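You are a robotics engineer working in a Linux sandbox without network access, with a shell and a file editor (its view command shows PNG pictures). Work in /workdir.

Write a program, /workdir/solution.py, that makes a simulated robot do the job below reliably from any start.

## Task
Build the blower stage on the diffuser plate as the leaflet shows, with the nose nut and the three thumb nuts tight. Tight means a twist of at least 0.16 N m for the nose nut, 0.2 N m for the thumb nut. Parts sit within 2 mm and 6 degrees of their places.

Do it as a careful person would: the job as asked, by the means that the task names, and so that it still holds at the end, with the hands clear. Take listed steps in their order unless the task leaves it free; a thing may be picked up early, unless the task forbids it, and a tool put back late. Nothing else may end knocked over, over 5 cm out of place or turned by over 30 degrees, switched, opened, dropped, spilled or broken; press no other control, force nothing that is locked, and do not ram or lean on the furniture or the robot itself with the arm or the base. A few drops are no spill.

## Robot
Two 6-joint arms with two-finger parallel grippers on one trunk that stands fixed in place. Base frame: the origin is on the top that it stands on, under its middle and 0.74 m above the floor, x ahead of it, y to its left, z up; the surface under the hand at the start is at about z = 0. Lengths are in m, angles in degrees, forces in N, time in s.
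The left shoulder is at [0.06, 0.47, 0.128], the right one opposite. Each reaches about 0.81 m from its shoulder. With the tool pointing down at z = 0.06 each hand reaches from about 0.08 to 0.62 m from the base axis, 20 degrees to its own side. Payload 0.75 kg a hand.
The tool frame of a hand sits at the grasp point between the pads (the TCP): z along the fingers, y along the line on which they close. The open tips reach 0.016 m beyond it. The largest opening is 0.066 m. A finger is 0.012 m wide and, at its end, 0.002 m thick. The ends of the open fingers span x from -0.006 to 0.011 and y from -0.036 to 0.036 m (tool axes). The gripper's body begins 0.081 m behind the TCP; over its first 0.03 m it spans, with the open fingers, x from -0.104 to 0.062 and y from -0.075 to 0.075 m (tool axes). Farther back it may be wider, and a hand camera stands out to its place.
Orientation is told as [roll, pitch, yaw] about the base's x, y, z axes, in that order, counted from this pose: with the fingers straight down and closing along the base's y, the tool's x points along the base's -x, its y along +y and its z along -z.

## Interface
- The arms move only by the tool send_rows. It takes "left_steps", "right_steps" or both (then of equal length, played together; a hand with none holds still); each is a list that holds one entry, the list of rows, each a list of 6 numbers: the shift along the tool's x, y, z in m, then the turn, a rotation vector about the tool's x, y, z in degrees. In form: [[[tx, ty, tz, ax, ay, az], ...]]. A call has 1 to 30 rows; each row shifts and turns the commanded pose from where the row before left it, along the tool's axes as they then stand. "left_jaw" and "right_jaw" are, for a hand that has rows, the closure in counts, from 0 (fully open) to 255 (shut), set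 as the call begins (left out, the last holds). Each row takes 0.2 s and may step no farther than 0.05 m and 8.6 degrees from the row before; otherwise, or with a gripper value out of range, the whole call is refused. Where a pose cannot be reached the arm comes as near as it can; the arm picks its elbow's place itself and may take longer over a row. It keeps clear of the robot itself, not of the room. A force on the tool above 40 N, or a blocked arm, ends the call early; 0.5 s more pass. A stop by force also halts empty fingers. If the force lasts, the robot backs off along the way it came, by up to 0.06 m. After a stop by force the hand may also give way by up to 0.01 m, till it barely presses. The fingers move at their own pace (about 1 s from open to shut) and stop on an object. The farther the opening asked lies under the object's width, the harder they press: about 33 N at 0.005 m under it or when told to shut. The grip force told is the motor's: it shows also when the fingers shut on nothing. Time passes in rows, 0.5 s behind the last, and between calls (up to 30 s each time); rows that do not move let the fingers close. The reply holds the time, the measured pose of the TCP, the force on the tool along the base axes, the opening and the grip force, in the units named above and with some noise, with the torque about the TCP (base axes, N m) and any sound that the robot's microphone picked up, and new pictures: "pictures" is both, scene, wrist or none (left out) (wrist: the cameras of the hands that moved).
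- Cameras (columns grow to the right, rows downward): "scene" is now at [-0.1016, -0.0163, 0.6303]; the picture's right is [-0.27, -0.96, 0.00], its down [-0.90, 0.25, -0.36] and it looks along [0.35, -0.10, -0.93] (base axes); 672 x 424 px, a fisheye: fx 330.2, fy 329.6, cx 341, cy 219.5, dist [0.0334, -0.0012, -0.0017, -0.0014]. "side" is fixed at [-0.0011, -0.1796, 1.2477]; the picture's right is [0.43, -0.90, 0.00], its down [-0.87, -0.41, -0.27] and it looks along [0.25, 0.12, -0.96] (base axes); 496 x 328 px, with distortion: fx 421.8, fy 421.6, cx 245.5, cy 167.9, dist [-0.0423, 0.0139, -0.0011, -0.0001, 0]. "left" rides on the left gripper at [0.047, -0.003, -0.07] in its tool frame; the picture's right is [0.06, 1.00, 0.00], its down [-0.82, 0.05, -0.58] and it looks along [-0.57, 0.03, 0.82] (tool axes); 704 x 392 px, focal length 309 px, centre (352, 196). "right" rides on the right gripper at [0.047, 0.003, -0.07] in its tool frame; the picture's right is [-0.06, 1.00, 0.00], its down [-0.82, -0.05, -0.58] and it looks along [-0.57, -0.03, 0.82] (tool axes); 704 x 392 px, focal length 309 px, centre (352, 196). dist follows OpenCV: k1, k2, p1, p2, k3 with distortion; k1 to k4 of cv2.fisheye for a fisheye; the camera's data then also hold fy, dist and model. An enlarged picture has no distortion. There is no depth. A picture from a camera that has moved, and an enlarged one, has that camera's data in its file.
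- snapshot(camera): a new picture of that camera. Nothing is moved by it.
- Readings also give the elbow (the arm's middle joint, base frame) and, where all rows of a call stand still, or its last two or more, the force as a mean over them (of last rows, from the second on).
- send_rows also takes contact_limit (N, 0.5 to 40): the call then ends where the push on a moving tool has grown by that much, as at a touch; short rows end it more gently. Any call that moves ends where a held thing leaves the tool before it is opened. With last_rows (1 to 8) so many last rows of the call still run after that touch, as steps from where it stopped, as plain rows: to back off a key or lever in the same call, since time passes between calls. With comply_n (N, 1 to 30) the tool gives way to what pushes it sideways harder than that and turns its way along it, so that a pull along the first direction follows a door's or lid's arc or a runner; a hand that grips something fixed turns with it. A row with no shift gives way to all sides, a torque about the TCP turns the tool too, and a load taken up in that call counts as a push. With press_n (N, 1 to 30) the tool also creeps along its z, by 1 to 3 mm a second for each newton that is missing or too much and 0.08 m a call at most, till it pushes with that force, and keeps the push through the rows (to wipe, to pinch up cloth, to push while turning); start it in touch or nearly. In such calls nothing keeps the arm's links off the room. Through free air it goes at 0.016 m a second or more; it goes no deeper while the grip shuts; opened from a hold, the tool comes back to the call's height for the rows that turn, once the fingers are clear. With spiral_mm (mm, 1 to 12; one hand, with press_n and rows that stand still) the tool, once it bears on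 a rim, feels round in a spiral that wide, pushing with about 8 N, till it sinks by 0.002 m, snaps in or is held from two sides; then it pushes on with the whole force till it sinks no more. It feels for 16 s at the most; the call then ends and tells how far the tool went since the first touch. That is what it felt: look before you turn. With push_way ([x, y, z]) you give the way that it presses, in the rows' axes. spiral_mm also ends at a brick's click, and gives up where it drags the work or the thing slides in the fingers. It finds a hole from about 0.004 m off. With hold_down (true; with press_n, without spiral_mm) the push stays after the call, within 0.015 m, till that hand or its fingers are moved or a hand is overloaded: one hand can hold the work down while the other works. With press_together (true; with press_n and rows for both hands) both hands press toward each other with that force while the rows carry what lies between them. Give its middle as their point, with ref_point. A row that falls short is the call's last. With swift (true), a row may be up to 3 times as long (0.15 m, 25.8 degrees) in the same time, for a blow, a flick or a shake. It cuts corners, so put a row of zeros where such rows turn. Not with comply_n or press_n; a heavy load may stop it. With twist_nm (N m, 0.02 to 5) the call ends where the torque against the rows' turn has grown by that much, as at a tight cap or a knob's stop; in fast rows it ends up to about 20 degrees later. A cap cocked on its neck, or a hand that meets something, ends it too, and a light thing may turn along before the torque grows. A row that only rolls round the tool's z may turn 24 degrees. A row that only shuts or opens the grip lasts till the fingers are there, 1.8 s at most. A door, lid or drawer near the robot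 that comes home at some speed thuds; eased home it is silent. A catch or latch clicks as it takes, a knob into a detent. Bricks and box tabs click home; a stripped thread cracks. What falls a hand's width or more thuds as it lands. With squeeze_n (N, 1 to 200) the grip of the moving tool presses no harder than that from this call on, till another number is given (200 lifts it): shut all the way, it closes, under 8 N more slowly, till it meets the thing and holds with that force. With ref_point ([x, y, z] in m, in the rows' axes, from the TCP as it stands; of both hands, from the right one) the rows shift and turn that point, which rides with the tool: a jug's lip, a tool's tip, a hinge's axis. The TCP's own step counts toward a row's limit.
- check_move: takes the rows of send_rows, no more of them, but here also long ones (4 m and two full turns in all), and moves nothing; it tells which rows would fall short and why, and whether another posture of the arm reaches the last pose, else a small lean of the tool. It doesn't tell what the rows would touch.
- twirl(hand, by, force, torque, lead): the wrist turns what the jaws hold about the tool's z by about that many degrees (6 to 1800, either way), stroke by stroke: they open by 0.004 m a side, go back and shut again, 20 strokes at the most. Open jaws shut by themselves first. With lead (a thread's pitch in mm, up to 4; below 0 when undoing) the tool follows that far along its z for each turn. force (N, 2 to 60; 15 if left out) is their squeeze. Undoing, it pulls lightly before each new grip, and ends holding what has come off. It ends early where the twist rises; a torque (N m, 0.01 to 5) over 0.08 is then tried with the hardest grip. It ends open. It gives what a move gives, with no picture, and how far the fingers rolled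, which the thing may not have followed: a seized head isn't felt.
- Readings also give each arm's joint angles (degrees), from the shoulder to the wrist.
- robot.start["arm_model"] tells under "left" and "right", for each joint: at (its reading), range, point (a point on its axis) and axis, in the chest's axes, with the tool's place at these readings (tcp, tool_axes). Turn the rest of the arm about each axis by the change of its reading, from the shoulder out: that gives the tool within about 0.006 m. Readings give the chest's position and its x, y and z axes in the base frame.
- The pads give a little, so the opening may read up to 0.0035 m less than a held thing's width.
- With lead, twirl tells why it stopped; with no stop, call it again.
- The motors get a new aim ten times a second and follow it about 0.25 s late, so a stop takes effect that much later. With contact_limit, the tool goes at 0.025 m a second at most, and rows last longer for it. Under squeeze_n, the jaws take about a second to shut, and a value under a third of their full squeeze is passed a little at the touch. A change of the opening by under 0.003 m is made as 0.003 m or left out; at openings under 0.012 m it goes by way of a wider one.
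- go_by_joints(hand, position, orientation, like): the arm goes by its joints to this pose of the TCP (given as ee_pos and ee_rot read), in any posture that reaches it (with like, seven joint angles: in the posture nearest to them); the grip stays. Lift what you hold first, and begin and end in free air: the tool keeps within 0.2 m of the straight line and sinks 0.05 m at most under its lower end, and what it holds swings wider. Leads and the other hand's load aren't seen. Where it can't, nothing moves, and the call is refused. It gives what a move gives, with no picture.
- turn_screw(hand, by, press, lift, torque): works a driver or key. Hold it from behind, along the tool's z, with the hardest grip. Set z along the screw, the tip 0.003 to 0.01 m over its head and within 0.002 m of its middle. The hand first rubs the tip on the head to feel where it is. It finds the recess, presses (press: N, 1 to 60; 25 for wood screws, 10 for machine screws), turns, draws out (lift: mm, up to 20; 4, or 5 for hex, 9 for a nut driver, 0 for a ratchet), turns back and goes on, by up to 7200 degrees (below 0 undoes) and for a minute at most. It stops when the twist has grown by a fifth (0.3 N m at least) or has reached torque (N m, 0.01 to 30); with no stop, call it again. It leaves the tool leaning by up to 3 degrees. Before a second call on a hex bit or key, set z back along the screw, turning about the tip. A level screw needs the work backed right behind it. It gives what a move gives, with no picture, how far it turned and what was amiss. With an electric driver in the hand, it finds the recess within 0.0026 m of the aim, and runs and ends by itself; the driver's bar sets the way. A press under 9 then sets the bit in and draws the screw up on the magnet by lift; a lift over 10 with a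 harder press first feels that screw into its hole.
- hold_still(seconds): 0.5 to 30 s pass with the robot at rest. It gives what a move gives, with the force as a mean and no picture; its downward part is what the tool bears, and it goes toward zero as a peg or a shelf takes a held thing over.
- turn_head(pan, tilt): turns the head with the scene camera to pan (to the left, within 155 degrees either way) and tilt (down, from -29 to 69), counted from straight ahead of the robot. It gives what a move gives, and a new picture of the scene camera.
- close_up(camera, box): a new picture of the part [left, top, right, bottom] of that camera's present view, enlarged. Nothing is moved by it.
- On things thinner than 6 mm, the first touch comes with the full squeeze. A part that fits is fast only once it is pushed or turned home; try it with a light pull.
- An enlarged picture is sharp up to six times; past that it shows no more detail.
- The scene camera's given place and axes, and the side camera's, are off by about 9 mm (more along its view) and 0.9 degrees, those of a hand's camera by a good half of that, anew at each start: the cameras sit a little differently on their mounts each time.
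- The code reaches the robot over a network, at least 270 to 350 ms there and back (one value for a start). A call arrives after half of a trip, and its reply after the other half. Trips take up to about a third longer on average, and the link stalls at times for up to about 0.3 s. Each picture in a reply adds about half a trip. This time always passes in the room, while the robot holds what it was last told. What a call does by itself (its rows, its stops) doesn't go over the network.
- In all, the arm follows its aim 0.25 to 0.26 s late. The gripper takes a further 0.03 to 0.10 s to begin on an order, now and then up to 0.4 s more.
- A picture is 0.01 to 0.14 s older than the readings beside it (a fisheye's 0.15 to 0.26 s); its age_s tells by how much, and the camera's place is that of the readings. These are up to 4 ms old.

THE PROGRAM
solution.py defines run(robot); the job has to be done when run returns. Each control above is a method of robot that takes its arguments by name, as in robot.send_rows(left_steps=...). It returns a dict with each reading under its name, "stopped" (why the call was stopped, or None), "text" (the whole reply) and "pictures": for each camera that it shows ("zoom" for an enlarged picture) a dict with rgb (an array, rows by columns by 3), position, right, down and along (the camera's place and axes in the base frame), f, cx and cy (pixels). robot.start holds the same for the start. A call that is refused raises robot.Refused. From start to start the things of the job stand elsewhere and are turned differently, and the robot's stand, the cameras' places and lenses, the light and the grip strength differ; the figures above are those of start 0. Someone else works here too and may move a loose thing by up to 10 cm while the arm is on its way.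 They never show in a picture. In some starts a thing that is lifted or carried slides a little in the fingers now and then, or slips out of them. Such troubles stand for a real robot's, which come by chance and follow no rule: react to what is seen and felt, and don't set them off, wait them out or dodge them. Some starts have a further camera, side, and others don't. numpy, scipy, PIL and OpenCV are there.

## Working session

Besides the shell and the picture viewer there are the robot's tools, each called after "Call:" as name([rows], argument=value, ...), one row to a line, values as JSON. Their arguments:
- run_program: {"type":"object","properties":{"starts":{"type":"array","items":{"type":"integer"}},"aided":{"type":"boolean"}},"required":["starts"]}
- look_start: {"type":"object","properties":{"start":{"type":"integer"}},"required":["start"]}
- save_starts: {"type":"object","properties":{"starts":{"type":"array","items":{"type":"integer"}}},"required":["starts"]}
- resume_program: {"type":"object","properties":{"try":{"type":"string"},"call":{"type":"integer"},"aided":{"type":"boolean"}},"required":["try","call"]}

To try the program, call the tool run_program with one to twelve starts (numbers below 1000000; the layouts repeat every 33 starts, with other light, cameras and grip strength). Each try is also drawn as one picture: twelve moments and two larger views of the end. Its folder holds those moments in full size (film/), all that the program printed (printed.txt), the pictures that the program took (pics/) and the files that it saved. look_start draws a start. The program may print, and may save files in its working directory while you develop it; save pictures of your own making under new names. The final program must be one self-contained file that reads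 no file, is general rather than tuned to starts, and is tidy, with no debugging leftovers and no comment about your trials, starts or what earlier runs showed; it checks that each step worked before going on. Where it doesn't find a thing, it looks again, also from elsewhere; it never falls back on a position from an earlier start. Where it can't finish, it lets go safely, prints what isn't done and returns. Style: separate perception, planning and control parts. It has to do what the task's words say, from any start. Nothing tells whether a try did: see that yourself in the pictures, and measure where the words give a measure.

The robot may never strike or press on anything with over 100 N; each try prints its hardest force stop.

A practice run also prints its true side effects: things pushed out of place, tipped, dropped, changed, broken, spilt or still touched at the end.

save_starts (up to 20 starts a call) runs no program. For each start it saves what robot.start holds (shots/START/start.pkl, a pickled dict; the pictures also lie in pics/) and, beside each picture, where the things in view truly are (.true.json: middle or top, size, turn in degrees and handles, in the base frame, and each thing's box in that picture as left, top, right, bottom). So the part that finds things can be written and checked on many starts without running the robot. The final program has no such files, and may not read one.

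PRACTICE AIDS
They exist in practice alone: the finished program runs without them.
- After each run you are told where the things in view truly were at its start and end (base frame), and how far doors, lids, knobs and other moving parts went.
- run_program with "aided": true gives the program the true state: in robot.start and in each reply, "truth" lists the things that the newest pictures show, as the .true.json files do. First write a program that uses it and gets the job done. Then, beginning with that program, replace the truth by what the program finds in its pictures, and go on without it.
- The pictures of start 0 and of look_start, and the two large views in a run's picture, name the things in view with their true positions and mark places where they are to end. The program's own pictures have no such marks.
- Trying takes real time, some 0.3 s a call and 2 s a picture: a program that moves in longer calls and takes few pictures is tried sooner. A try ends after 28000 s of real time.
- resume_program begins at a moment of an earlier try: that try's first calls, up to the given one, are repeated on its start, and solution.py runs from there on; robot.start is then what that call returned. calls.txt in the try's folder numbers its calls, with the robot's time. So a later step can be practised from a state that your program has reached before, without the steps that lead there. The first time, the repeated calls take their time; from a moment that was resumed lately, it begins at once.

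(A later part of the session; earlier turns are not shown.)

```bash
cd /workdir && for s in 13 9; do echo == $s; grep -v "  id " runs/031_start$s/lines.txt | awk '/MOVE.*nose/{p=1} p' | cut -c1-420; done
```

```text
== 13
   281 #128 MOVE 4 nose nut left lean 22 spin 0 w 22 from [  6. 513.] to [-126.  130.    0.] cost 9.8
   289 #130   confirm 0.79 [ 0.1 -0.2  0.2 -0.4  0.  -0. ] v 54
   296 #136   picked 21.9
   296 #137   held 0.81 [ 1.  -0.1  1.5  1.1  0.6 -0.1] v 55
   308 #142 MOVE 5 nose nut left lean 0 spin 240 w 22 from [-134.  132.] to [ 0.  0. 92.] cost 0.0
   317 #146   confirm 0.49 [-1.9  0.8 -0.1  0.   0.   0. ] v 57
   325 #153   picked 20.7
   334 #155   sight True [-0.  -0.3  0.2] [-0.  -0.1  0.2]
   334 #156   held 0.83 [ 0.2  0.5 -0.7  1.8 -1.3 -0. ] v 59
   343 #163   sink [-0.4  0.6  4.4] -> [-0.   0.6 -3.9  0.  -0.1 -0. ] aim -6.5
   346 #166   sink [-0.   0.6 -3.9] -> [-0.   0.6 -4.  -0.2 -0.1  0.1] aim -7.1
r 350 #167 z99.7 y0.1 tilt2.1 op20.7 27.5N 154:0.04:0.9
    353 #170   fast True [117.9, 117.9, 117.9, 117.9]
 r 371 #180 z101.0 y0.2 tilt2.1 op20.9 28.1N 154:0.03:0.5
 r 381 #183 z101.2 y0.3 tilt2.3 op21.1 27.9N 154:0.00:0.9
 r 392 #187 z96.8 y0.3 tilt2.6 op21.1 27.6N 155:0.01:0.7
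 r 403 #191 z97.3 y0.2 tilt2.7 op20.7 27.6N 154:0.03:1.2
 r 415 #196 z98.7 y0.3 tilt2.9 op20.7 27.7N 154:0.02:1.0
 r 423 #199 z96.6 y0.5 tilt3.1 op20.7 28.0N -139:0.01:1.9 -124:0.01:2.1 -108:0.04:2.2 -93:0.03:2.3 -78:0.10:2.4 -72:0.04:2.4 -66:0.07:2.4 -61:0.05:2.4 -56:0.07:2.3 -50:0.07:2.2 -45:0.04:2.2 -29:0.07:2.2 -14:0.02:1.9 2:0.03:1.9 17:0.03:1.6 32:0.05:1.6 47:0.05:1.3 63:0.04:1.4 78:0.08:1.3 93:-0.01:1.0 109:0.05:1.0 124:0.07:0.8 139:0.15:0.8
r 456 #223 z94.9 y0.6 tilt3.0 op20.7 28.2N -149:0.13:1.3 -144:0.16:2.1 -139:0.20:1.6 -134:0.17:2.2 -129:0.21:2.0 -124:0.21:2.1 -119:0.21:2.7 -114:0.20:2.8 -109:0.17:2.7 -104:0.13:2.9 -99:0.18:3.3 -94:0.21:3.7 -89:0.15:4.2 -84:0.19:4.5 -79:0.20:4.2 -75:0.27:4.0
   479 #241   seated True 0.71 [ 0.1 -0.5 -0.   0.   0.  -0. ] v 60
   479 #241 MOVE 6 spacer sleeve right lean 0 spin 90 w 16 from [  20. -139.] to [-47. -81.  50.] cost 0.0
   492 #244   confirm 0.84 [ 0.8 -0.2 -0.   0.   0.   0. ] v 61
   500 #251   picked 14.6
   504 #252   sight False False False
   504 #253   held 0.69 [ 0.2 -1.2  2.  -2.4  0.1 -0. ] v 63
   509 #257   sink [0.3 0.7 5.9] -> [ 0.3  1.4  2.  -0.1  0.  -0.1] aim -6.5
   510 #259   held 0.69 [ 0.1  0.7 -0.2  1.3 -0.3  0. ] v 64
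   516 #263   sink [0.8 0.8 7. ] -> [ 0.3  0.2 -5.8 -0.1 -0.5  0.1] aim -6.5
   526 #271   sink [ -0.1   0.2 -17.4] -> [ -0.3  -0.2 -24.6  -1.1  -0.1   0.2] aim -33.4
   529 #274   sink [ -0.4   0.5 -37.4] -> [ -0.5   0.6 -41.8  -0.8   0.1  -0.4] aim -42.5
   533 #277   seated True 0.62 [ 0.3 -0.2 -0.2  0.  -0.  -0. ] v 65
   533 #277 MOVE 7 spacer sleeve right lean -7 spin 60 w 16 from [  65. -147.] to [94.  0. 50.] cost 0.2
   538 #279   confirm 0.79 [0.5 1.2 0.  0.  0.  0. ] v 66
   546 #285   picked 15.0
   550 #286   sight True [ 0.3 -0.1 -0.1] [ 0.1 -0.3 -0.2]
   550 #287   held 0.82 [ 0.2 -0.5  0.6  0.2 -0.2  0.1] v 68
   553 #289   sink [ 0.2 -0.2  6.4] -> [-0.2 -0.7 -8.7 -0.3  0.  -0. ] aim -6.5
   559 #294   sink [ -0.2  -0.6 -37.7] -> [  0.   -0.4 -39.    0.    0.5  -0.2] aim -42.5
   563 #297   seated True 0.61 [ 0.6 -0.1 -0.2  0.  -0.  -0. ] v 69
   563 #297 MOVE 8 spacer sleeve right lean -12 spin 120 w 16 from [ -31. -264.] to [-47.  81.  50.] cost 0.7
   570 #299   confirm 0.88 [ 0.1 -0.   0.   0.   0.   0. ] v 70
   578 #306   picked 14.6
   584 #307   sight True [-0.2  0.4  0.1] [-0.1  0.3  0. ]
   584 #308   held 0.84 [ 0.4  0.1  0.3  0.   0.  -0. ] v 72
   590 #313   sink [0.1 0.1 6. ] -> [ 0.3 -0.5 -8.8 -0.3 -0.3 -0. ] aim -6.5
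   595 #317   sink [  0.3  -0.5 -36.2] -> [  0.4  -0.8 -39.4  -0.   -0.2   0.1] aim -42.5
   600 #320   seated True 0.66 [ 0.5 -0.3 -0.2  0.  -0.  -0. ] v 73
   600 #320 MOVE 9 inlet shroud right lean 0 spin 330 w 54 from [ 159. -405.] to [ 0.  0. 66.] cost 0.1
   607 #322   confirm 0.74 [ 0.1  0.1  0.1  0.2  0.2 -0.1] v 74
   616 #329   picked 54.7
   622 #330   sight False False False
   622 #331   held 0.67 [-0.3 -0.2  0.4  0.1  0.1 -0. ] v 76
   630 #338   sink [-0.4  0.   2. ] -> [-0.3  0.3 -9.4  0.5  0.6 -0.1] aim -6.5
   633 #340   sink [ -0.7   0.7 -22.1] -> [ -0.4   0.9 -22.8   0.4   0.1   0.1] aim -26.5
   637 #343   seated True 0.61 [-0.7  0.4 -0.   0.1  0.   0.1] v 77
   637 #343 MOVE 10 thumb nut right lean 0 spin 120 w 26 from [ -34. -312.] to [-47. -81.  72.] cost 0.0
   643 #345   confirm 0.64 [ 0.2 -0.4  0.2  0.   0.   0. ] v 78
   651 #352   picked 24.7
   658 #353   sight False False False
   658 #354   held 0.79 [ 0.3  0.3 -0.1 -0.4  0.2 -0.1] v 80
   663 #358   sink [0.3 0.1 5.7] -> [-0.5  0.5 -5.7 -0.4  1.4  0.2] aim -6.5
   664 #359   sink [-0.5  0.5 -5.7] -> [  0.1   0.3 -11.2  -0.1   1.9   0.2] aim -15.5
r 668 #360 z81.5 y0.4 tilt2.1 op24.7 27.6N 154:0.05:1.1
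    672 #363   fast True [96.5, 96.5, 96.6, 96.6]
 r 683 #368 z83.0 y0.4 tilt2.0 op24.5 27.5N 155:0.11:0.8
 r 693 #371 z79.6 y0.4 tilt2.4 op24.7 28.0N 154:0.01:1.1
 r 701 #373 z79.0 y0.5 tilt2.4 op24.5 27.9N 154:0.03:0.2
 r 710 #375 z78.4 y0.7 tilt2.5 op24.7 27.8N 154:0.06:0.3
 r 720 #378 z78.4 y0.4 tilt2.7 op24.7 28.3N 154:0.07:0.7
 r 727 #382 z78.1 y0.2 tilt3.1 op25.0 27.6N -139:0.04:1.6 -124:0.04:1.6 -108:0.03:1.8 -93:0.04:1.7 -78:0.03:1.6 -63:0.04:1.5 -47:0.01:1.6 -32:0.05:1.2 -17:0.02:1.0 -1:0.08:0.9 14:0.04:0.5 30:0.05:0.4 45:0.03:0.3 60:0.06:0.2 75:0.03:0.3 90:0.01:0.4 106:0.04:0.4 120:0.29:0.3 125:0.24:0.3 129:0.23:0.1 135:0.13:0.1 140:0.18:0.1
r 761 #407 z76.5 y0.3 tilt3.4 op24.8 28.2N -150:0.32:1.5
   765 #410   seated True 0.71 [ 0.  -0.3 -0.  -0.   0.  -0. ] v 81
   765 #410 MOVE 11 thumb nut right lean 0 spin 30 w 26 from [ -99. -384.] to [94.  0. 72.] cost 3.4
   778 #414   confirm 0.67 [ 0.3 -0.1 -0.   0.   0.   0. ] v 82
   788 #422   picked 24.5
   795 #423   sight False False False
   795 #424   held 0.79 [-0.2 -0.5  0.1  0.2  0.  -0.1] v 84
   799 #427   sink [ 0.5  0.4 -3.6] -> [ 0.8 -0.  -7.8  0.5  0.2  0. ] aim -6.5
   800 #428   sink [ 0.8 -0.  -7.8] -> [ 0.8 -0.  -7.8  0.5  0.2  0. ] aim -15.5
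r 804 #429 z83.0 y0.3 tilt3.8 op24.7 28.0N 154:-0.00:0.5
    808 #432   fast True [97.6, 97.7, 97.8, 97.7]
 r 821 #439 z79.2 y0.5 tilt3.0 op24.5 28.0N 154:0.00:1.2
 r 832 #443 z81.0 y0.3 tilt3.3 op24.7 28.1N 154:0.01:1.2
 r 840 #445 z78.6 y0.4 tilt3.2 op24.7 28.1N 154:0.04:-0.0
 r 852 #450 z78.8 y0.5 tilt3.3 op24.7 27.7N 154:0.04:0.6
 r 862 #453 z80.8 y0.5 tilt3.7 op24.7 27.9N 154:0.04:0.5
 r 867 #455 z78.9 y0.4 tilt3.2 op24.7 28.1N -139:0.10:3.0 -133:0.05:3.1 -128:0.11:3.1 -122:0.04:3.3 -117:0.08:3.4 -111:0.02:3.5 -106:0.11:3.4 -101:0.07:3.4 -95:0.10:3.5 -90:0.10:3.7 -85:0.06:3.6 -79:0.04:3.6 -74:0.08:3.4 -69:0.07:3.4 -63:0.07:3.3 -58:0.06:3.5 -42:0.05:3.0 -27:0.04:2.8 -12:0.02:2.5 4:0.04:2.0 19:0.06:1.6 35:0.05:1.3 50:0.04:1.1 66:0.06:1.0 81:0.14:0.9 86:0.14:0.5 90:0.24:0.4 95:0.28:-0.0 100:0.18:-1.1
r 909 #487 z76.8 y0.7 tilt2.8 op25.0 28.4N -150:0.24:2.6 -145:0.18:2.6 -139:0.13:2.8 -134:0.21:3.0 -129:0.29:3.3
   918 #494   seated True 0.73 [-0.3 -0.1  0.  -0.  -0.   0. ] v 85
   918 #494 MOVE 12 thumb nut right lean 12 spin 90 w 26 from [-247. -313.] to [-170.   10.    0.] cost 4.5
   926 #496   confirm 0.68 [0.2 0.  0.1 0.  0.  0. ] v 86
   935 #503   picked 24.8
   945 #509 MOVE 13 thumb nut left lean 0 spin 270 w 26 from [-167.    9.] to [-47.  81.  72.] cost 0.0
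   959 #513   confirm 0.44 [ 0.7 -0.6  0.3  0.   0.   0. ] v 87
   966 #519   picked 24.8
   974 #521   sight False False False
   974 #522   held 0.82 [-0.2  0.5 -0.3 -0.9 -0.6 -0.1] v 89
   980 #526   sink [-0.1  0.5  6.3] -> [-0.3 -0.1 -7.3 -1.3 -1.   0.2] aim -6.5
   981 #527   sink [-0.3 -0.1 -7.3] -> [ -0.3   0.1 -11.4  -1.7  -1.2   0.2] aim -15.5
r 985 #528 z82.8 y-0.2 tilt1.6 op24.8 27.7N 154:0.06:1.7
    988 #531   fast True [100.7, 100.7, 100.7, 100.7]
 r 998 #534 z83.6 y0.0 tilt1.1 op24.7 27.9N 154:0.05:0.1
 r 1009 #539 z81.8 y0.2 tilt1.7 op24.7 28.6N 154:0.03:1.0
 r 1020 #543 z80.5 y-0.1 tilt1.8 op24.7 27.5N 154:0.07:0.8
 r 1031 #547 z80.0 y0.2 tilt2.0 op24.7 27.7N 155:0.00:1.3
 r 1041 #551 z78.5 y0.1 tilt2.3 op24.7 28.2N 154:0.04:1.0
 r 1048 #554 z79.1 y0.5 tilt2.4 op24.8 27.7N -139:0.05:2.1 -124:0.06:2.2 -109:0.10:2.3 -103:0.05:2.5 -98:0.04:2.6 -92:0.06:2.6 -87:0.06:2.7 -81:0.06:2.7 -76:0.07:2.8 -61:0.05:2.8 -45:0.07:2.7 -30:0.04:2.8 -15:0.05:2.6 0:0.02:2.5 16:0.08:2.4 31:0.02:2.2 47:0.03:2.2 62:0.08:2.0 77:0.06:1.9 92:0.06:1.7 108:0.08:1.3 123:0.09:1.2 137:0.20:1.0 143:0.17:0.8
r 1083 #580 z77.1 y0.5 tilt2.9 op24.7 27.6N -149:0.16:2.0 -144:0.22:1.7 -140:0.31:2.2 -136:0.32:2.4
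  1092 #586   seated True 0.59 [-0.3 -0.5  0.2 -0.   0.   0. ] v 90
== 9
   259 #126 MOVE 4 nose nut left lean 22 spin 0 w 22 from [-202.  365.] to [-29. 186.   0.] cost 9.9
   266 #128   confirm 0.49 [ 0.2  1.7  0.3 -1.2  0.  -0. ] v 49
   275 #134   picked 21.1
   275 #135   held 0.77 [ 0.9 -0.1  0.7  0.5 -0.2 -0.1] v 50
   287 #140 MOVE 5 nose nut right lean 0 spin 300 w 22 from [-26. 192.] to [ 0.  0. 92.] cost 0.3
   304 #144   confirm 0.55 [-0.8 -0.4 -0.1  0.   0.   0. ] v 51
   311 #149   picked 20.8
   316 #150   sight True [ 0.5 -0.2 -0.3] [ 0.2 -0.1 -0.2]
   316 #151   held 0.82 [-0.1  0.3 -0.3  0.1  0.1  0. ] v 53
   322 #155   sink [-0.5 -0.1  5. ] -> [-0.4  0.4  0.1  0.3  0.3  0.2] aim -6.5
   323 #157   held 0.79 [ 0.1 -0.2  0.4 -1.8 -1.1  0. ] v 54
   328 #160   sink [0.3 1.  6.3] -> [ 0.1  1.3  0.  -1.3 -1.1  0.3] aim -6.5
   329 #162   held 0.82 [ 0.1 -0.2  0.5 -2.4 -1.3  0. ] v 55
   333 #165   sink [-0.8 -0.7  6.1] -> [-0.7 -0.8  0.2 -3.9 -2.5  0.1] aim -6.5
   335 #167   held 0.81 [ 0.  -0.   0.1  0.1 -0.2  0. ] v 56
   343 #173   sink [-1.3  0.2  5.2] -> [-1.   0.4  0.1 -3.2 -3.   0.1] aim -6.5
   344 #175   held 0.74 [ 0.  -0.1  0.1 -0.3 -0.3  0. ] v 57
   353 #182   sink [0.6 0.5 5.6] -> [ 1.1  0.3 -3.1 -3.8 -4.3  0.1] aim -6.5
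   354 #183   sink [ 1.1  0.3 -3.1] -> [ 1.1  0.3 -3.1 -3.8 -4.3  0.1] aim -7.1
r 359 #184 z97.7 y0.0 tilt2.0 op20.8 22.6N 155:0.00:1.6
    362 #187   fast True [112.4, 112.5, 112.6, 112.6]
 r 374 #192 z100.7 y0.0 tilt1.7 op20.8 22.9N 154:0.07:1.9
 r 383 #194 z100.3 y-0.0 tilt1.5 op20.5 23.3N 154:0.02:1.1
 r 396 #200 z99.1 y0.3 tilt1.9 op20.8 22.1N 154:0.07:2.1
 r 409 #205 z98.0 y0.0 tilt2.2 op20.8 22.4N 154:0.03:2.0
 r 420 #209 z96.8 y0.1 tilt2.3 op20.8 23.0N 155:0.07:2.0
 r 426 #211 z96.5 y-0.5 tilt2.2 op21.1 22.6N -139:0.02:1.5 -123:0.04:1.5 -108:0.04:1.3 -93:0.01:1.1 -77:0.03:0.8 -62:0.03:0.6 -47:0.06:0.5 -31:0.02:0.2 -16:0.02:0.1 -0:0.04:0.1 15:0.01:0.2 30:0.05:0.3 45:-0.02:0.5 61:0.03:0.6 76:0.03:0.7 92:0.04:0.9 107:0.02:1.1 122:0.19:1.3 127:0.16:1.7 132:0.15:2.2 137:0.12:2.5 142:0.22:2.5
r 459 #234 z96.0 y-0.6 tilt2.5 op21.1 23.2N -149:0.18:1.9 -145:0.17:2.0 -140:0.13:1.7 -134:0.04:1.8 -129:0.15:2.1 -124:0.16:2.4 -118:0.12:2.4 -113:0.14:2.5 -108:0.18:2.8 -103:0.24:3.1 -98:0.18:4.0 -92:0.16:4.7 -87:0.15:5.0 -82:0.19:5.6 -77:0.25:6.1
   482 #251   seated True 0.77 [-0.8  0.2 -0.2 -0.  -0.  -0.5] v 58
   482 #251 MOVE 6 spacer sleeve right lean 0 spin 90 w 16 from [172. -92.] to [94.  0. 50.] cost 0.0
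   489 #253   confirm 0.87 [-0.8 -0.3 -0.1  0.   0.   0. ] v 59
   496 #259   picked 14.9
   500 #260   sight True [ 1.  -0.2 -0.1] [ 0.1 -0.5 -0.2]
   500 #261   held 0.76 [ 0.2 -0.7  0.7  0.1  0.7  0. ] v 61
   516 #274   sink [0.1 0.7 7.3] -> [ 0.1 -0.4 -6.2 -0.2  1.2 -0.3] aim -6.5
   522 #278   sink [ -0.3  -0.8 -36.1] -> [ -0.1  -1.2 -39.7  -0.7   0.1   0.1] aim -42.5
   526 #281   seated True 0.64 [-0.5 -0.2 -0.2  0.  -0.  -0. ] v 62
   526 #281 MOVE 7 spacer sleeve left lean 0 spin 210 w 16 from [ 92. 169.] to [-47.  81.  50.] cost 0.0
   539 #284   confirm 0.76 [ 1.2 -0.6  0.   0.   0.   0. ] v 63
   547 #290   picked 14.9
   553 #291   sight True [ 0.1 -0.6 -0.7] [ 0.1 -0.5 -0.6]
   553 #292   held 0.78 [ 0.1  0.2  0.8 -0.2  0.1  0. ] v 65
   559 #296   sink [-0.3 -0.5  4.8] -> [-0.7 -0.5  0.1 -1.   0.4 -0.1] aim -6.5
   560 #298   held 0.76 [ 0.7  0.4  0.7  0.8 -1.8 -0. ] v 66
   564 #301   sink [-0.3 -0.8  4.5] -> [-0.4 -0.7  1.5 -0.5 -1.3 -0.2] aim -6.5
   566 #303   held 0.76 [-0.8 -0.3 -0.7 -0.5  1.5  0. ] v 67
   580 #315   sink [-0.1  0.7  6.7] -> [ 0.4  0.5 -6.6 -0.4 -0.9 -0.2] aim -6.5
   587 #320   sink [  0.4   0.2 -34.6] -> [  0.2   0.3 -40.1   0.2  -0.7  -0.1] aim -42.5
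   592 #323   seated True 0.57 [ 0.4  0.4 -0.2 -0.   0.   0.2] v 68
   592 #323 MOVE 8 spacer sleeve right lean 0 spin 30 w 16 from [  31. -305.] to [-47. -81.  50.] cost 0.0
   601 #326   confirm 0.75 [-0.5 -0.2 -0.   0.   0.   0. ] v 69
   610 #332   picked 14.9
   614 #333   sight True [ 0.2 -0.  -0.1] [ 0.1 -0.  -0.1]
   614 #334   held 0.68 [-1.6 -1.2  2.4 -0.9  1.7 -0. ] v 71
   622 #339   sink [0.9 0.7 5.5] -> [ 2.1  1.5  0.   0.3 -0.4 -0.3] aim -6.5
   624 #341   held 0.77 [-0.1 -0.3  0.1 -4.4  6.9  0.1] v 72
   630 #345   sink [1.2 0.2 5.9] -> [-0.3 -0.9 -6.6 -5.1  7.6 -0.3] aim -6.5
   634 #348   sink [ -0.4  -0.5 -32.6] -> [ -0.4  -0.9 -39.   -0.6   0.8   0.2] aim -42.5
   638 #351   seated True 0.67 [-0.  -0.1 -0.2 -0.  -0.  -0. ] v 73
   638 #351 MOVE 9 inlet shroud right lean 0 spin 210 w 54 from [  65. -454.] to [ 0.  0. 66.] cost 0.1
   648 #354   confirm 0.78 [-0.5  0.3  0.7 -0.1 -0.1 -0.1] v 74
   657 #360   picked 54.6
   668 #362   sight False False False
   668 #363   held 0.67 [-1.3 -0.6  0.3 -0.2 -0.   0. ] v 76
   674 #368   sink [-0.4 -0.3  2.2] -> [ 1.2  0.2 -9.9  0.4 -1.7  0.2] aim -6.5
   677 #370   sink [  1.3   0.4 -22.7] -> [  1.3   0.2 -22.9  -0.2  -0.3  -0.1] aim -26.5
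   681 #373   seated True 0.72 [ 0.4  0.1  0.3 -0.  -0.2 -0.2] v 77
   681 #373 MOVE 10 thumb nut right lean 0 spin 300 w 26 from [ 141. -165.] to [94.  0. 72.] cost 0.0
   693 #376   confirm 0.79 [-0.6 -0.5  0.2  0.   0.   0. ] v 78
   701 #382   picked 24.8
   712 #384   sight True [-0.   0.1 -0.5] [-0.   0.2 -0.5]
   712 #385   held 0.81 [ 0.5 -1.5  0.4 -0.5  0.2 -0.1] v 80
   719 #390   sink [-0.8  0.4  5.2] -> [ 0.5  0.3 -8.1 -0.5 -0.4  0.2] aim -6.5
   721 #392   sink [ 0.5  0.3 -8.1] -> [  0.6  -0.  -12.2  -0.8  -1.    0.1] aim -15.5
r 726 #393 z80.8 y-0.1 tilt1.2 op24.8 23.0N 154:0.06:1.2
    729 #396   fast True [95.5, 95.6, 95.7, 95.6]
 r 744 #404 z82.6 y-0.0 tilt1.5 op25.1 22.5N 154:0.01:1.8
 r 755 #408 z79.1 y0.3 tilt2.0 op24.8 23.2N 154:0.08:1.2
 r 764 #410 z79.5 y-0.1 tilt2.0 op24.8 22.9N 154:-0.01:1.4
 r 774 #413 z80.0 y0.1 tilt2.2 op24.8 23.4N 155:0.04:1.6
 r 784 #416 z77.7 y0.0 tilt2.6 op24.8 23.0N 154:0.00:1.5
 r 790 #418 z76.5 y-0.9 tilt2.7 op24.8 22.9N -139:0.04:1.4 -124:0.04:1.1 -108:0.02:0.9 -93:0.01:0.3 -77:0.04:0.1 -62:0.05:-0.1 -47:0.05:-0.3 -31:0.01:-0.5
 r 804 #427 z76.0 y-1.0 tilt2.8 op25.1 23.0N -139:0.05:1.1 -124:0.05:0.8 -109:-0.02:0.6 -94:0.07:0.2 -78:0.06:0.1 -63:0.02:-0.1 -48:0.01:-0.2 -32:0.01:-0.4 -16:0.03:-0.4
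 r 820 #438 z74.9 y-1.0 tilt2.9 op25.1 22.9N -139:0.06:1.2 -124:0.10:1.5 -119:0.17:1.5 -115:0.21:1.5 -110:0.23:1.5 -105:0.18:1.7 -100:0.18:1.9 -95:0.14:2.1 -90:0.27:2.4 -86:0.23:2.7 -81:0.21:2.6 -75:0.13:2.0 -70:0.12:1.6 -65:0.23:1.1 -60:0.14:0.0 -55:0.15:0.0 -50:0.15:-0.3 -45:0.26:-1.1
r 846 #457 z76.2 y-0.9 tilt2.7 op24.8 23.2N -149:0.21:0.6 -144:0.10:0.5 -139:0.17:0.4 -134:0.25:-0.6 -129:0.31:-1.2
   856 #464   seated True 0.73 [ 0.2  0.1  0.1 -0.   0.  -0. ] v 81
   856 #464 MOVE 11 thumb nut right lean 0 spin 30 w 26 from [  60. -255.] to [-47. -81.  72.] cost 0.0
   867 #467   confirm 0.72 [-0.6 -0.3  0.2  0.   0.   0. ] v 82
   876 #474   picked 25.1
   888 #476   sight False False False
   888 #477   held 0.86 [ 0.3 -0.2  0.4  0.4 -0.6 -0. ] v 84
   894 #480   sink [-0.2 -0.5  5.9] -> [ 0.6  0.9 -6.5  1.5 -0.9  0.1] aim -6.5
   895 #481   sink [ 0.6  0.9 -6.5] -> [  0.4   1.1 -11.6   2.1  -1.3   0.2] aim -15.5
r 899 #482 z81.1 y-0.0 tilt3.1 op24.8 22.7N 154:0.08:2.6
    903 #485   fast True [95.4, 95.4, 95.5, 95.5]
 r 913 #488 z82.4 y0.1 tilt2.7 op25.1 23.1N 154:0.07:1.3
 r 922 #490 z82.5 y-0.1 tilt2.6 op24.8 22.8N 154:0.09:0.9
 r 933 #494 z81.4 y0.0 tilt3.0 op24.8 22.6N 155:0.08:1.5
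 r 944 #498 z79.8 y-0.0 tilt3.2 op24.8 23.1N 154:0.07:1.3
 r 955 #502 z78.7 y-0.0 tilt3.5 op24.8 22.9N 154:0.05:1.1
 r 964 #507 z78.9 y-0.8 tilt3.6 op24.8 22.8N -140:0.02:1.0 -124:0.01:0.7 -108:-0.00:0.5 -93:0.02:0.3 -78:0.03:0.0 -62:-0.03:-0.1 -47:0.01:-0.3
 r 977 #516 z77.3 y-0.9 tilt4.0 op24.8 23.1N -139:0.01:1.7 -124:0.00:1.4 -109:0.06:1.1 -94:0.01:1.1 -78:0.02:0.8 -63:0.00:0.5 -47:0.03:0.3 -32:0.03:0.0 -17:0.01:-0.0 -1:0.01:0.2 13:0.17:0.1 18:0.23:0.1 23:0.27:-0.4
r 1003 #535 z77.8 y-0.7 tilt4.6 op24.8 23.2N -149:0.20:2.0 -143:0.22:2.4 -139:0.30:2.6
  1010 #540   seated True 0.79 [ 0.1  0.2 -0.1 -0.   0.  -0. ] v 85
  1010 #540 MOVE 12 thumb nut right lean 0 spin 30 w 26 from [   4. -223.] to [-47.  81.  72.] cost 0.0
  1018 #542   confirm 0.71 [-0.6 -0.4  0.2  0.   0.   0. ] v 86
  1027 #549   picked 24.8
  1040 #551   sight False False False
  1040 #552   held 0.87 [-0.1 -0.5  0.1 -0.1 -0.6 -0. ] v 88
  1046 #556   sink [-0.3 -0.4  6. ] -> [-0.9 -0.5  0.  -0.1 -0.5  0.3] aim -6.5
  1047 #558   held 0.86 [ 0.1  0.   0.1  0.1 -0.4 -0. ] v 89
  1052 #561   sink [-0.9 -0.1  5.1] -> [-1.2  0.4  0.1 -0.1 -0.6  0.2] aim -6.5
  1053 #563   held 0.89 [ 0.  -0.   0.1 -0.  -0.1  0. ] v 90
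  1058 #566   sink [ 0.5 -0.8  4.5] -> [ 0.8 -0.3 -0.1 -0.7 -1.   0.2] aim -6.5
  1059 #568   held 0.85 [ 0.1  0.1  0.   0.3 -0.2  0. ] v 91
  1064 #572   sink [-0.3 -1.6  5.7] -> [ 0.  -1.5  0.1 -0.3 -0.7  0. ] aim -6.5
  1066 #574   held 0.82 [ 0.1  0.   0.2  0.3 -0.4  0. ] v 92
  1074 #581   sink [0.4 0.9 3.3] -> [ 0.5  1.4 -6.3  1.2 -1.8 -0.1] aim -6.5
  1077 #583   sink [ 0.5  1.4 -6.3] -> [  0.8   1.2 -11.8   1.6  -2.1  -0.1] aim -15.5
r 1081 #584 z81.7 y0.1 tilt1.1 op24.5 22.8N 154:0.07:3.4
   1084 #587   fast True [96.1, 96.1, 96.1, 96.1]
 r 1094 #590 z82.6 y0.1 tilt0.9 op24.8 23.1N 154:0.06:1.5
 r 1104 #593 z79.6 y0.0 tilt1.3 op24.8 23.0N 154:0.02:1.1
 r 1114 #596 z79.3 y-0.1 tilt1.4 op24.8 23.1N 154:0.04:1.4
 r 1123 #598 z79.4 y0.2 tilt1.5 op25.1 22.7N 154:0.05:1.4
 r 1134 #602 z77.9 y0.2 tilt1.9 op25.1 23.1N 154:0.06:1.8
 r 1139 #604 z78.3 y-0.7 tilt1.9 op24.8 23.6N -139:0.05:1.3 -124:0.02:1.1 -108:0.03:0.9 -93:0.03:0.6 -77:0.08:0.4 -62:0.01:0.2 -46:0.03:0.1 -31:-0.01:-0.1 -16:0.03:-0.1 -0:0.06:-0.1 15:0.03:-0.0 30:0.04:0.0 46:0.07:0.3 61:0.04:0.4 76:0.05:0.8 91:0.04:1.0 106:-0.00:1.1 121:0.17:1.3 126:0.22:1.1 131:0.20:1.3 136:0.22:0.5 141:0.12:0.9
r 1174 #628 z77.0 y-0.6 tilt2.3 op25.1 22.8N -150:0.15:1.9 -144:0.12:1.9 -140:0.22:1.8 -135:0.26:1.7 -130:0.17:1.4 -125:0.13:1.2 -120:0.17:0.2 -115:0.28:-0.2 -111:0.30:-0.5
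  1190 #639   seated True 0.74 [ 0.1  0.1  0.1 -0.   0.  -0. ] v 93
```

View /workdir/runs/031_start13/film.png

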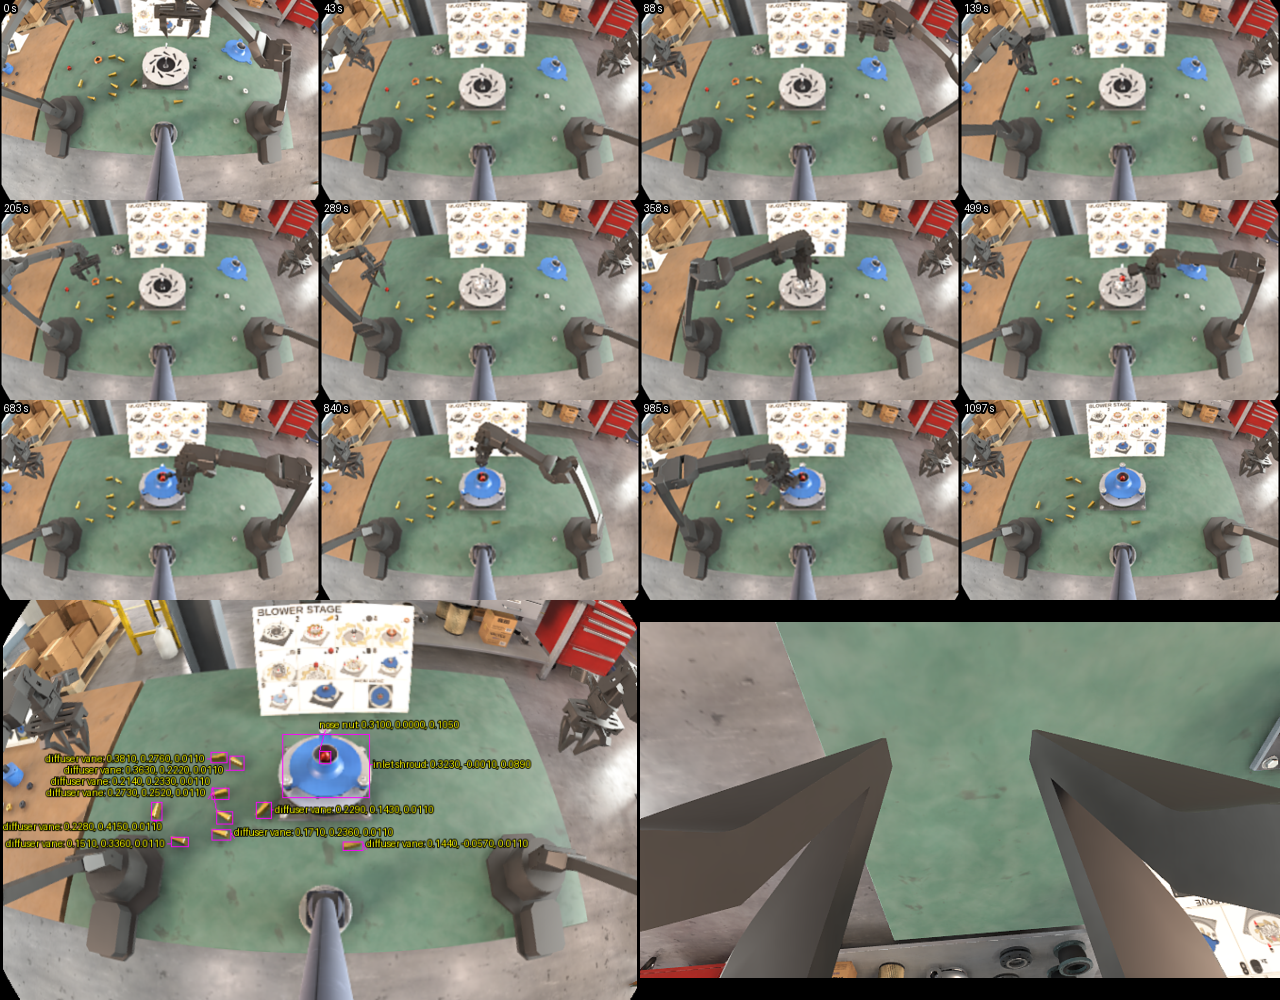

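```bash
cd /workdir
cp -r src bak/src_031
grep -h "seated " runs/02[6-9]*/lines.txt runs/03*/lines.txt | awk '{print $4,$5}' | sort | awk '{c[$1]++; if(!($1 in m)||$2<m[$1])m[$1]=$2} END{for(k in c)print k,c[k],m[k]}'
grep -h "seated False" runs/*/lines.txt | head
for s in 3 20; do echo == $s; grep -v "  id " runs/031_start$s/lines.txt | grep -E "^r |MOVE.*nut|TROUB|fast" | cut -c1-330; done
grep -h TROUBLE runs/02[7-8]*/lines.txt | cut -c1-200 | head -30
```

```text
True 108 0.35
False 1 0.22
   425 #213   seated False 0.22 [ 1.8  2.1 -0.   0.   0.   0. ] v 60
== 3
   266 #136 MOVE 4 nose nut left lean 22 spin 0 w 22 from [-207.  220.] to [-169.   96.    0.] cost 10.5
   301 #154 MOVE 5 nose nut right lean 0 spin 210 w 22 from [-166.  104.] to [ 0.  0. 92.] cost 0.0
r 342 #173 z98.9 y-0.1 tilt0.4 op20.5 24.1N 154:0.01:-0.8
    345 #176   fast True [113.5, 113.5, 113.6, 113.5]
r 441 #224 z96.1 y0.5 tilt2.2 op20.8 23.8N -149:0.21:2.6 -145:0.25:2.9 -140:0.20:3.1 -135:0.08:2.5 -130:0.15:2.6 -125:0.24:2.8
   619 #331 MOVE 10 thumb nut right lean 0 spin 60 w 26 from [-181.   32.] to [-47. -81.  72.] cost 0.0
r 653 #349 z81.4 y0.1 tilt2.0 op24.8 23.4N 154:0.02:1.1
    657 #352   fast True [96.3, 96.4, 96.4, 96.4]
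r 765 #410 z77.2 y0.4 tilt4.3 op24.8 23.8N -150:0.24:1.6 -145:0.19:1.7 -140:0.20:1.8 -135:0.34:1.9
   773 #416 MOVE 11 thumb nut right lean 0 spin 330 w 26 from [  61. -223.] to [-47.  81.  72.] cost 0.0
r 820 #436 z82.1 y-0.2 tilt1.2 op24.8 24.1N 155:0.02:2.0
    824 #439   fast True [96.1, 96.1, 96.2, 96.1]
r 917 #485 z78.6 y0.8 tilt2.5 op24.8 23.5N -150:0.19:3.1 -145:0.23:3.3 -140:0.31:3.6 -135:0.25:3.8 -130:0.20:4.2 -125:0.14:4.6 -120:0.16:4.4 -115:0.26:4.1
   930 #495 MOVE 12 thumb nut right lean 0 spin 60 w 26 from [ -60. -157.] to [94.  0. 72.] cost 0.0
r 965 #513 z81.4 y0.4 tilt0.4 op24.8 24.0N 155:0.04:-0.9
    968 #516   fast True [96.2, 96.3, 96.4, 96.3]
r 1066 #566 z76.6 y0.9 tilt2.2 op24.8 23.9N -149:0.16:2.4 -144:0.23:1.9 -139:0.19:2.9 -134:0.16:3.0 -129:0.15:2.9 -124:0.27:3.2 -120:0.29:3.5
== 20
   257 #132 MOVE 4 nose nut left lean 0 spin 180 w 22 from [ 90. 297.] to [-153.   45.   11.] cost 20.8
   284 #148 MOVE 5 nose nut right lean 22 spin 0 w 22 from [-152.   47.] to [  57. -149.    0.] cost 9.6
   318 #163 MOVE 6 nose nut right lean 0 spin 240 w 22 from [  62. -156.] to [ 0.  0. 92.] cost 0.0
r 363 #191 z101.7 y-0.2 tilt1.5 op20.6 31.9N 154:0.05:1.6
    366 #194   fast True [117.6, 117.6, 117.8, 117.7]
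r 455 #238 z94.4 y-0.4 tilt2.7 op20.6 31.9N -150:0.25:2.1 -145:0.30:1.8
   623 #341 MOVE 11 thumb nut right lean 0 spin 180 w 26 from [-138.  -30.] to [-47. -81.  72.] cost 0.0
r 654 #357 z80.0 y-0.4 tilt2.6 op24.5 31.9N 154:0.06:1.6
    657 #360   fast True [95.8, 95.8, 95.9, 95.8]
r 750 #408 z77.6 y-0.5 tilt3.5 op24.7 31.7N -150:0.31:1.1
   755 #411 MOVE 12 thumb nut right lean 0 spin 60 w 26 from [-108. -127.] to [-47.  81.  72.] cost 0.0
r 794 #434 z79.7 y-0.4 tilt1.7 op24.4 31.7N 154:0.04:0.3
    798 #437   fast True [96.2, 96.3, 96.4, 96.3]
r 894 #486 z75.8 y-0.8 tilt1.6 op24.6 31.8N -150:0.33:2.0
   898 #489 MOVE 13 thumb nut right lean 0 spin 60 w 26 from [-149. -299.] to [94.  0. 72.] cost 1.6
r 932 #507 z80.3 y-0.4 tilt1.9 op24.5 32.1N 154:0.05:3.2
    936 #510   fast True [96.4, 96.6, 97.9, 97.9]
r 992 #530 z76.3 y-0.3 tilt2.7 op24.6 32.0N -139:0.08:2.1 -124:0.09:1.9 -109:0.06:1.8 -93:0.09:1.6 -78:0.03:1.7 -63:0.06:1.7 -48:0.06:1.9 -33:0.09:2.0 -17:0.07:1.9 -2:0.05:2.0 13:0.05:2.1 28:0.05:1.7 44:0.07:1.8 59:0.06:1.8 74:0.04:1.8 90:0.03:1.9 105:0.05:2.0 120:0.19:2.0 125:0.20:1.8 130:0.22:0.8 135:0.30:0.5 140:0.31:0.3
   628 #280 TROUBLE the diffuser vane was not made out from close by
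   810 #401 TROUBLE the impeller stuck on its way down
   454 #227 TROUBLE the left arm was stopped: stopped in row 14 (left hand): the held thing left the tool; the commanded pose is now the measured one
   819 #309 TROUBLE no free way was found for the left arm
  1220 #400 TROUBLE no nose nut was found that can be taken
  1607 #486 TROUBLE no nose nut was found that can be taken
  2014 #584 TROUBLE no nose nut was found that can be taken
  2272 #644 TROUBLE no free way was found for the left arm
  2632 #731 TROUBLE no nose nut was found that can be taken
   249 #121 TROUBLE the left arm was stopped: stopped in row 4 (left hand): the held thing left the tool; the commanded pose is now the measured one
   744 #385 TROUBLE the right arm was stopped: stopped in row 7 (right hand): the held thing left the tool; the commanded pose is now the measured one
   923 #498 TROUBLE the right arm was stopped: stopped in row 7 (right hand): the held thing left the tool; the commanded pose is now the measured one
   945 #511 TROUBLE the right arm was stopped: stopped in row 6 (right hand): the held thing left the tool; the commanded pose is now the measured one
  1427 #683 TROUBLE the thumb nut did not go in
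  1601 #779 TROUBLE the left arm was stopped: stopped in row 16 (left hand): the held thing left the tool; the commanded pose is now the measured one
  1984 #860 TROUBLE no thumb nut was found that can be taken
  2326 #930 TROUBLE no thumb nut was found that can be taken
  2650 #999 TROUBLE no thumb nut was found that can be taken
  3006 #1074 TROUBLE no thumb nut was found that can be taken
   245 #112 TROUBLE the left arm was stopped: stopped in row 1 (left hand): the held thing left the tool; the commanded pose is now the measured one
   352 #161 TROUBLE a pose is out of the right arm's reach
   508 #231 TROUBLE the right arm was stopped: stopped in row 9 (right hand): the held thing left the tool; the commanded pose is now the measured one
   524 #237 TROUBLE the nose nut is no longer where it was
   882 #310 TROUBLE no nose nut was found that can be taken
  1223 #378 TROUBLE no nose nut was found that can be taken
  1580 #449 TROUBLE no nose nut was found that can be taken
  1918 #520 TROUBLE no nose nut was found that can be taken
   333 #171 TROUBLE the nose nut was not made out from close by
   473 #240 TROUBLE the right arm was stopped: stopped in row 10 (right hand): the force on the tool passed its limit at 54 N (the readings are from after the stop); the commanded pose is now the meas
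   837 #324 TROUBLE no nose nut was found that can be taken
```

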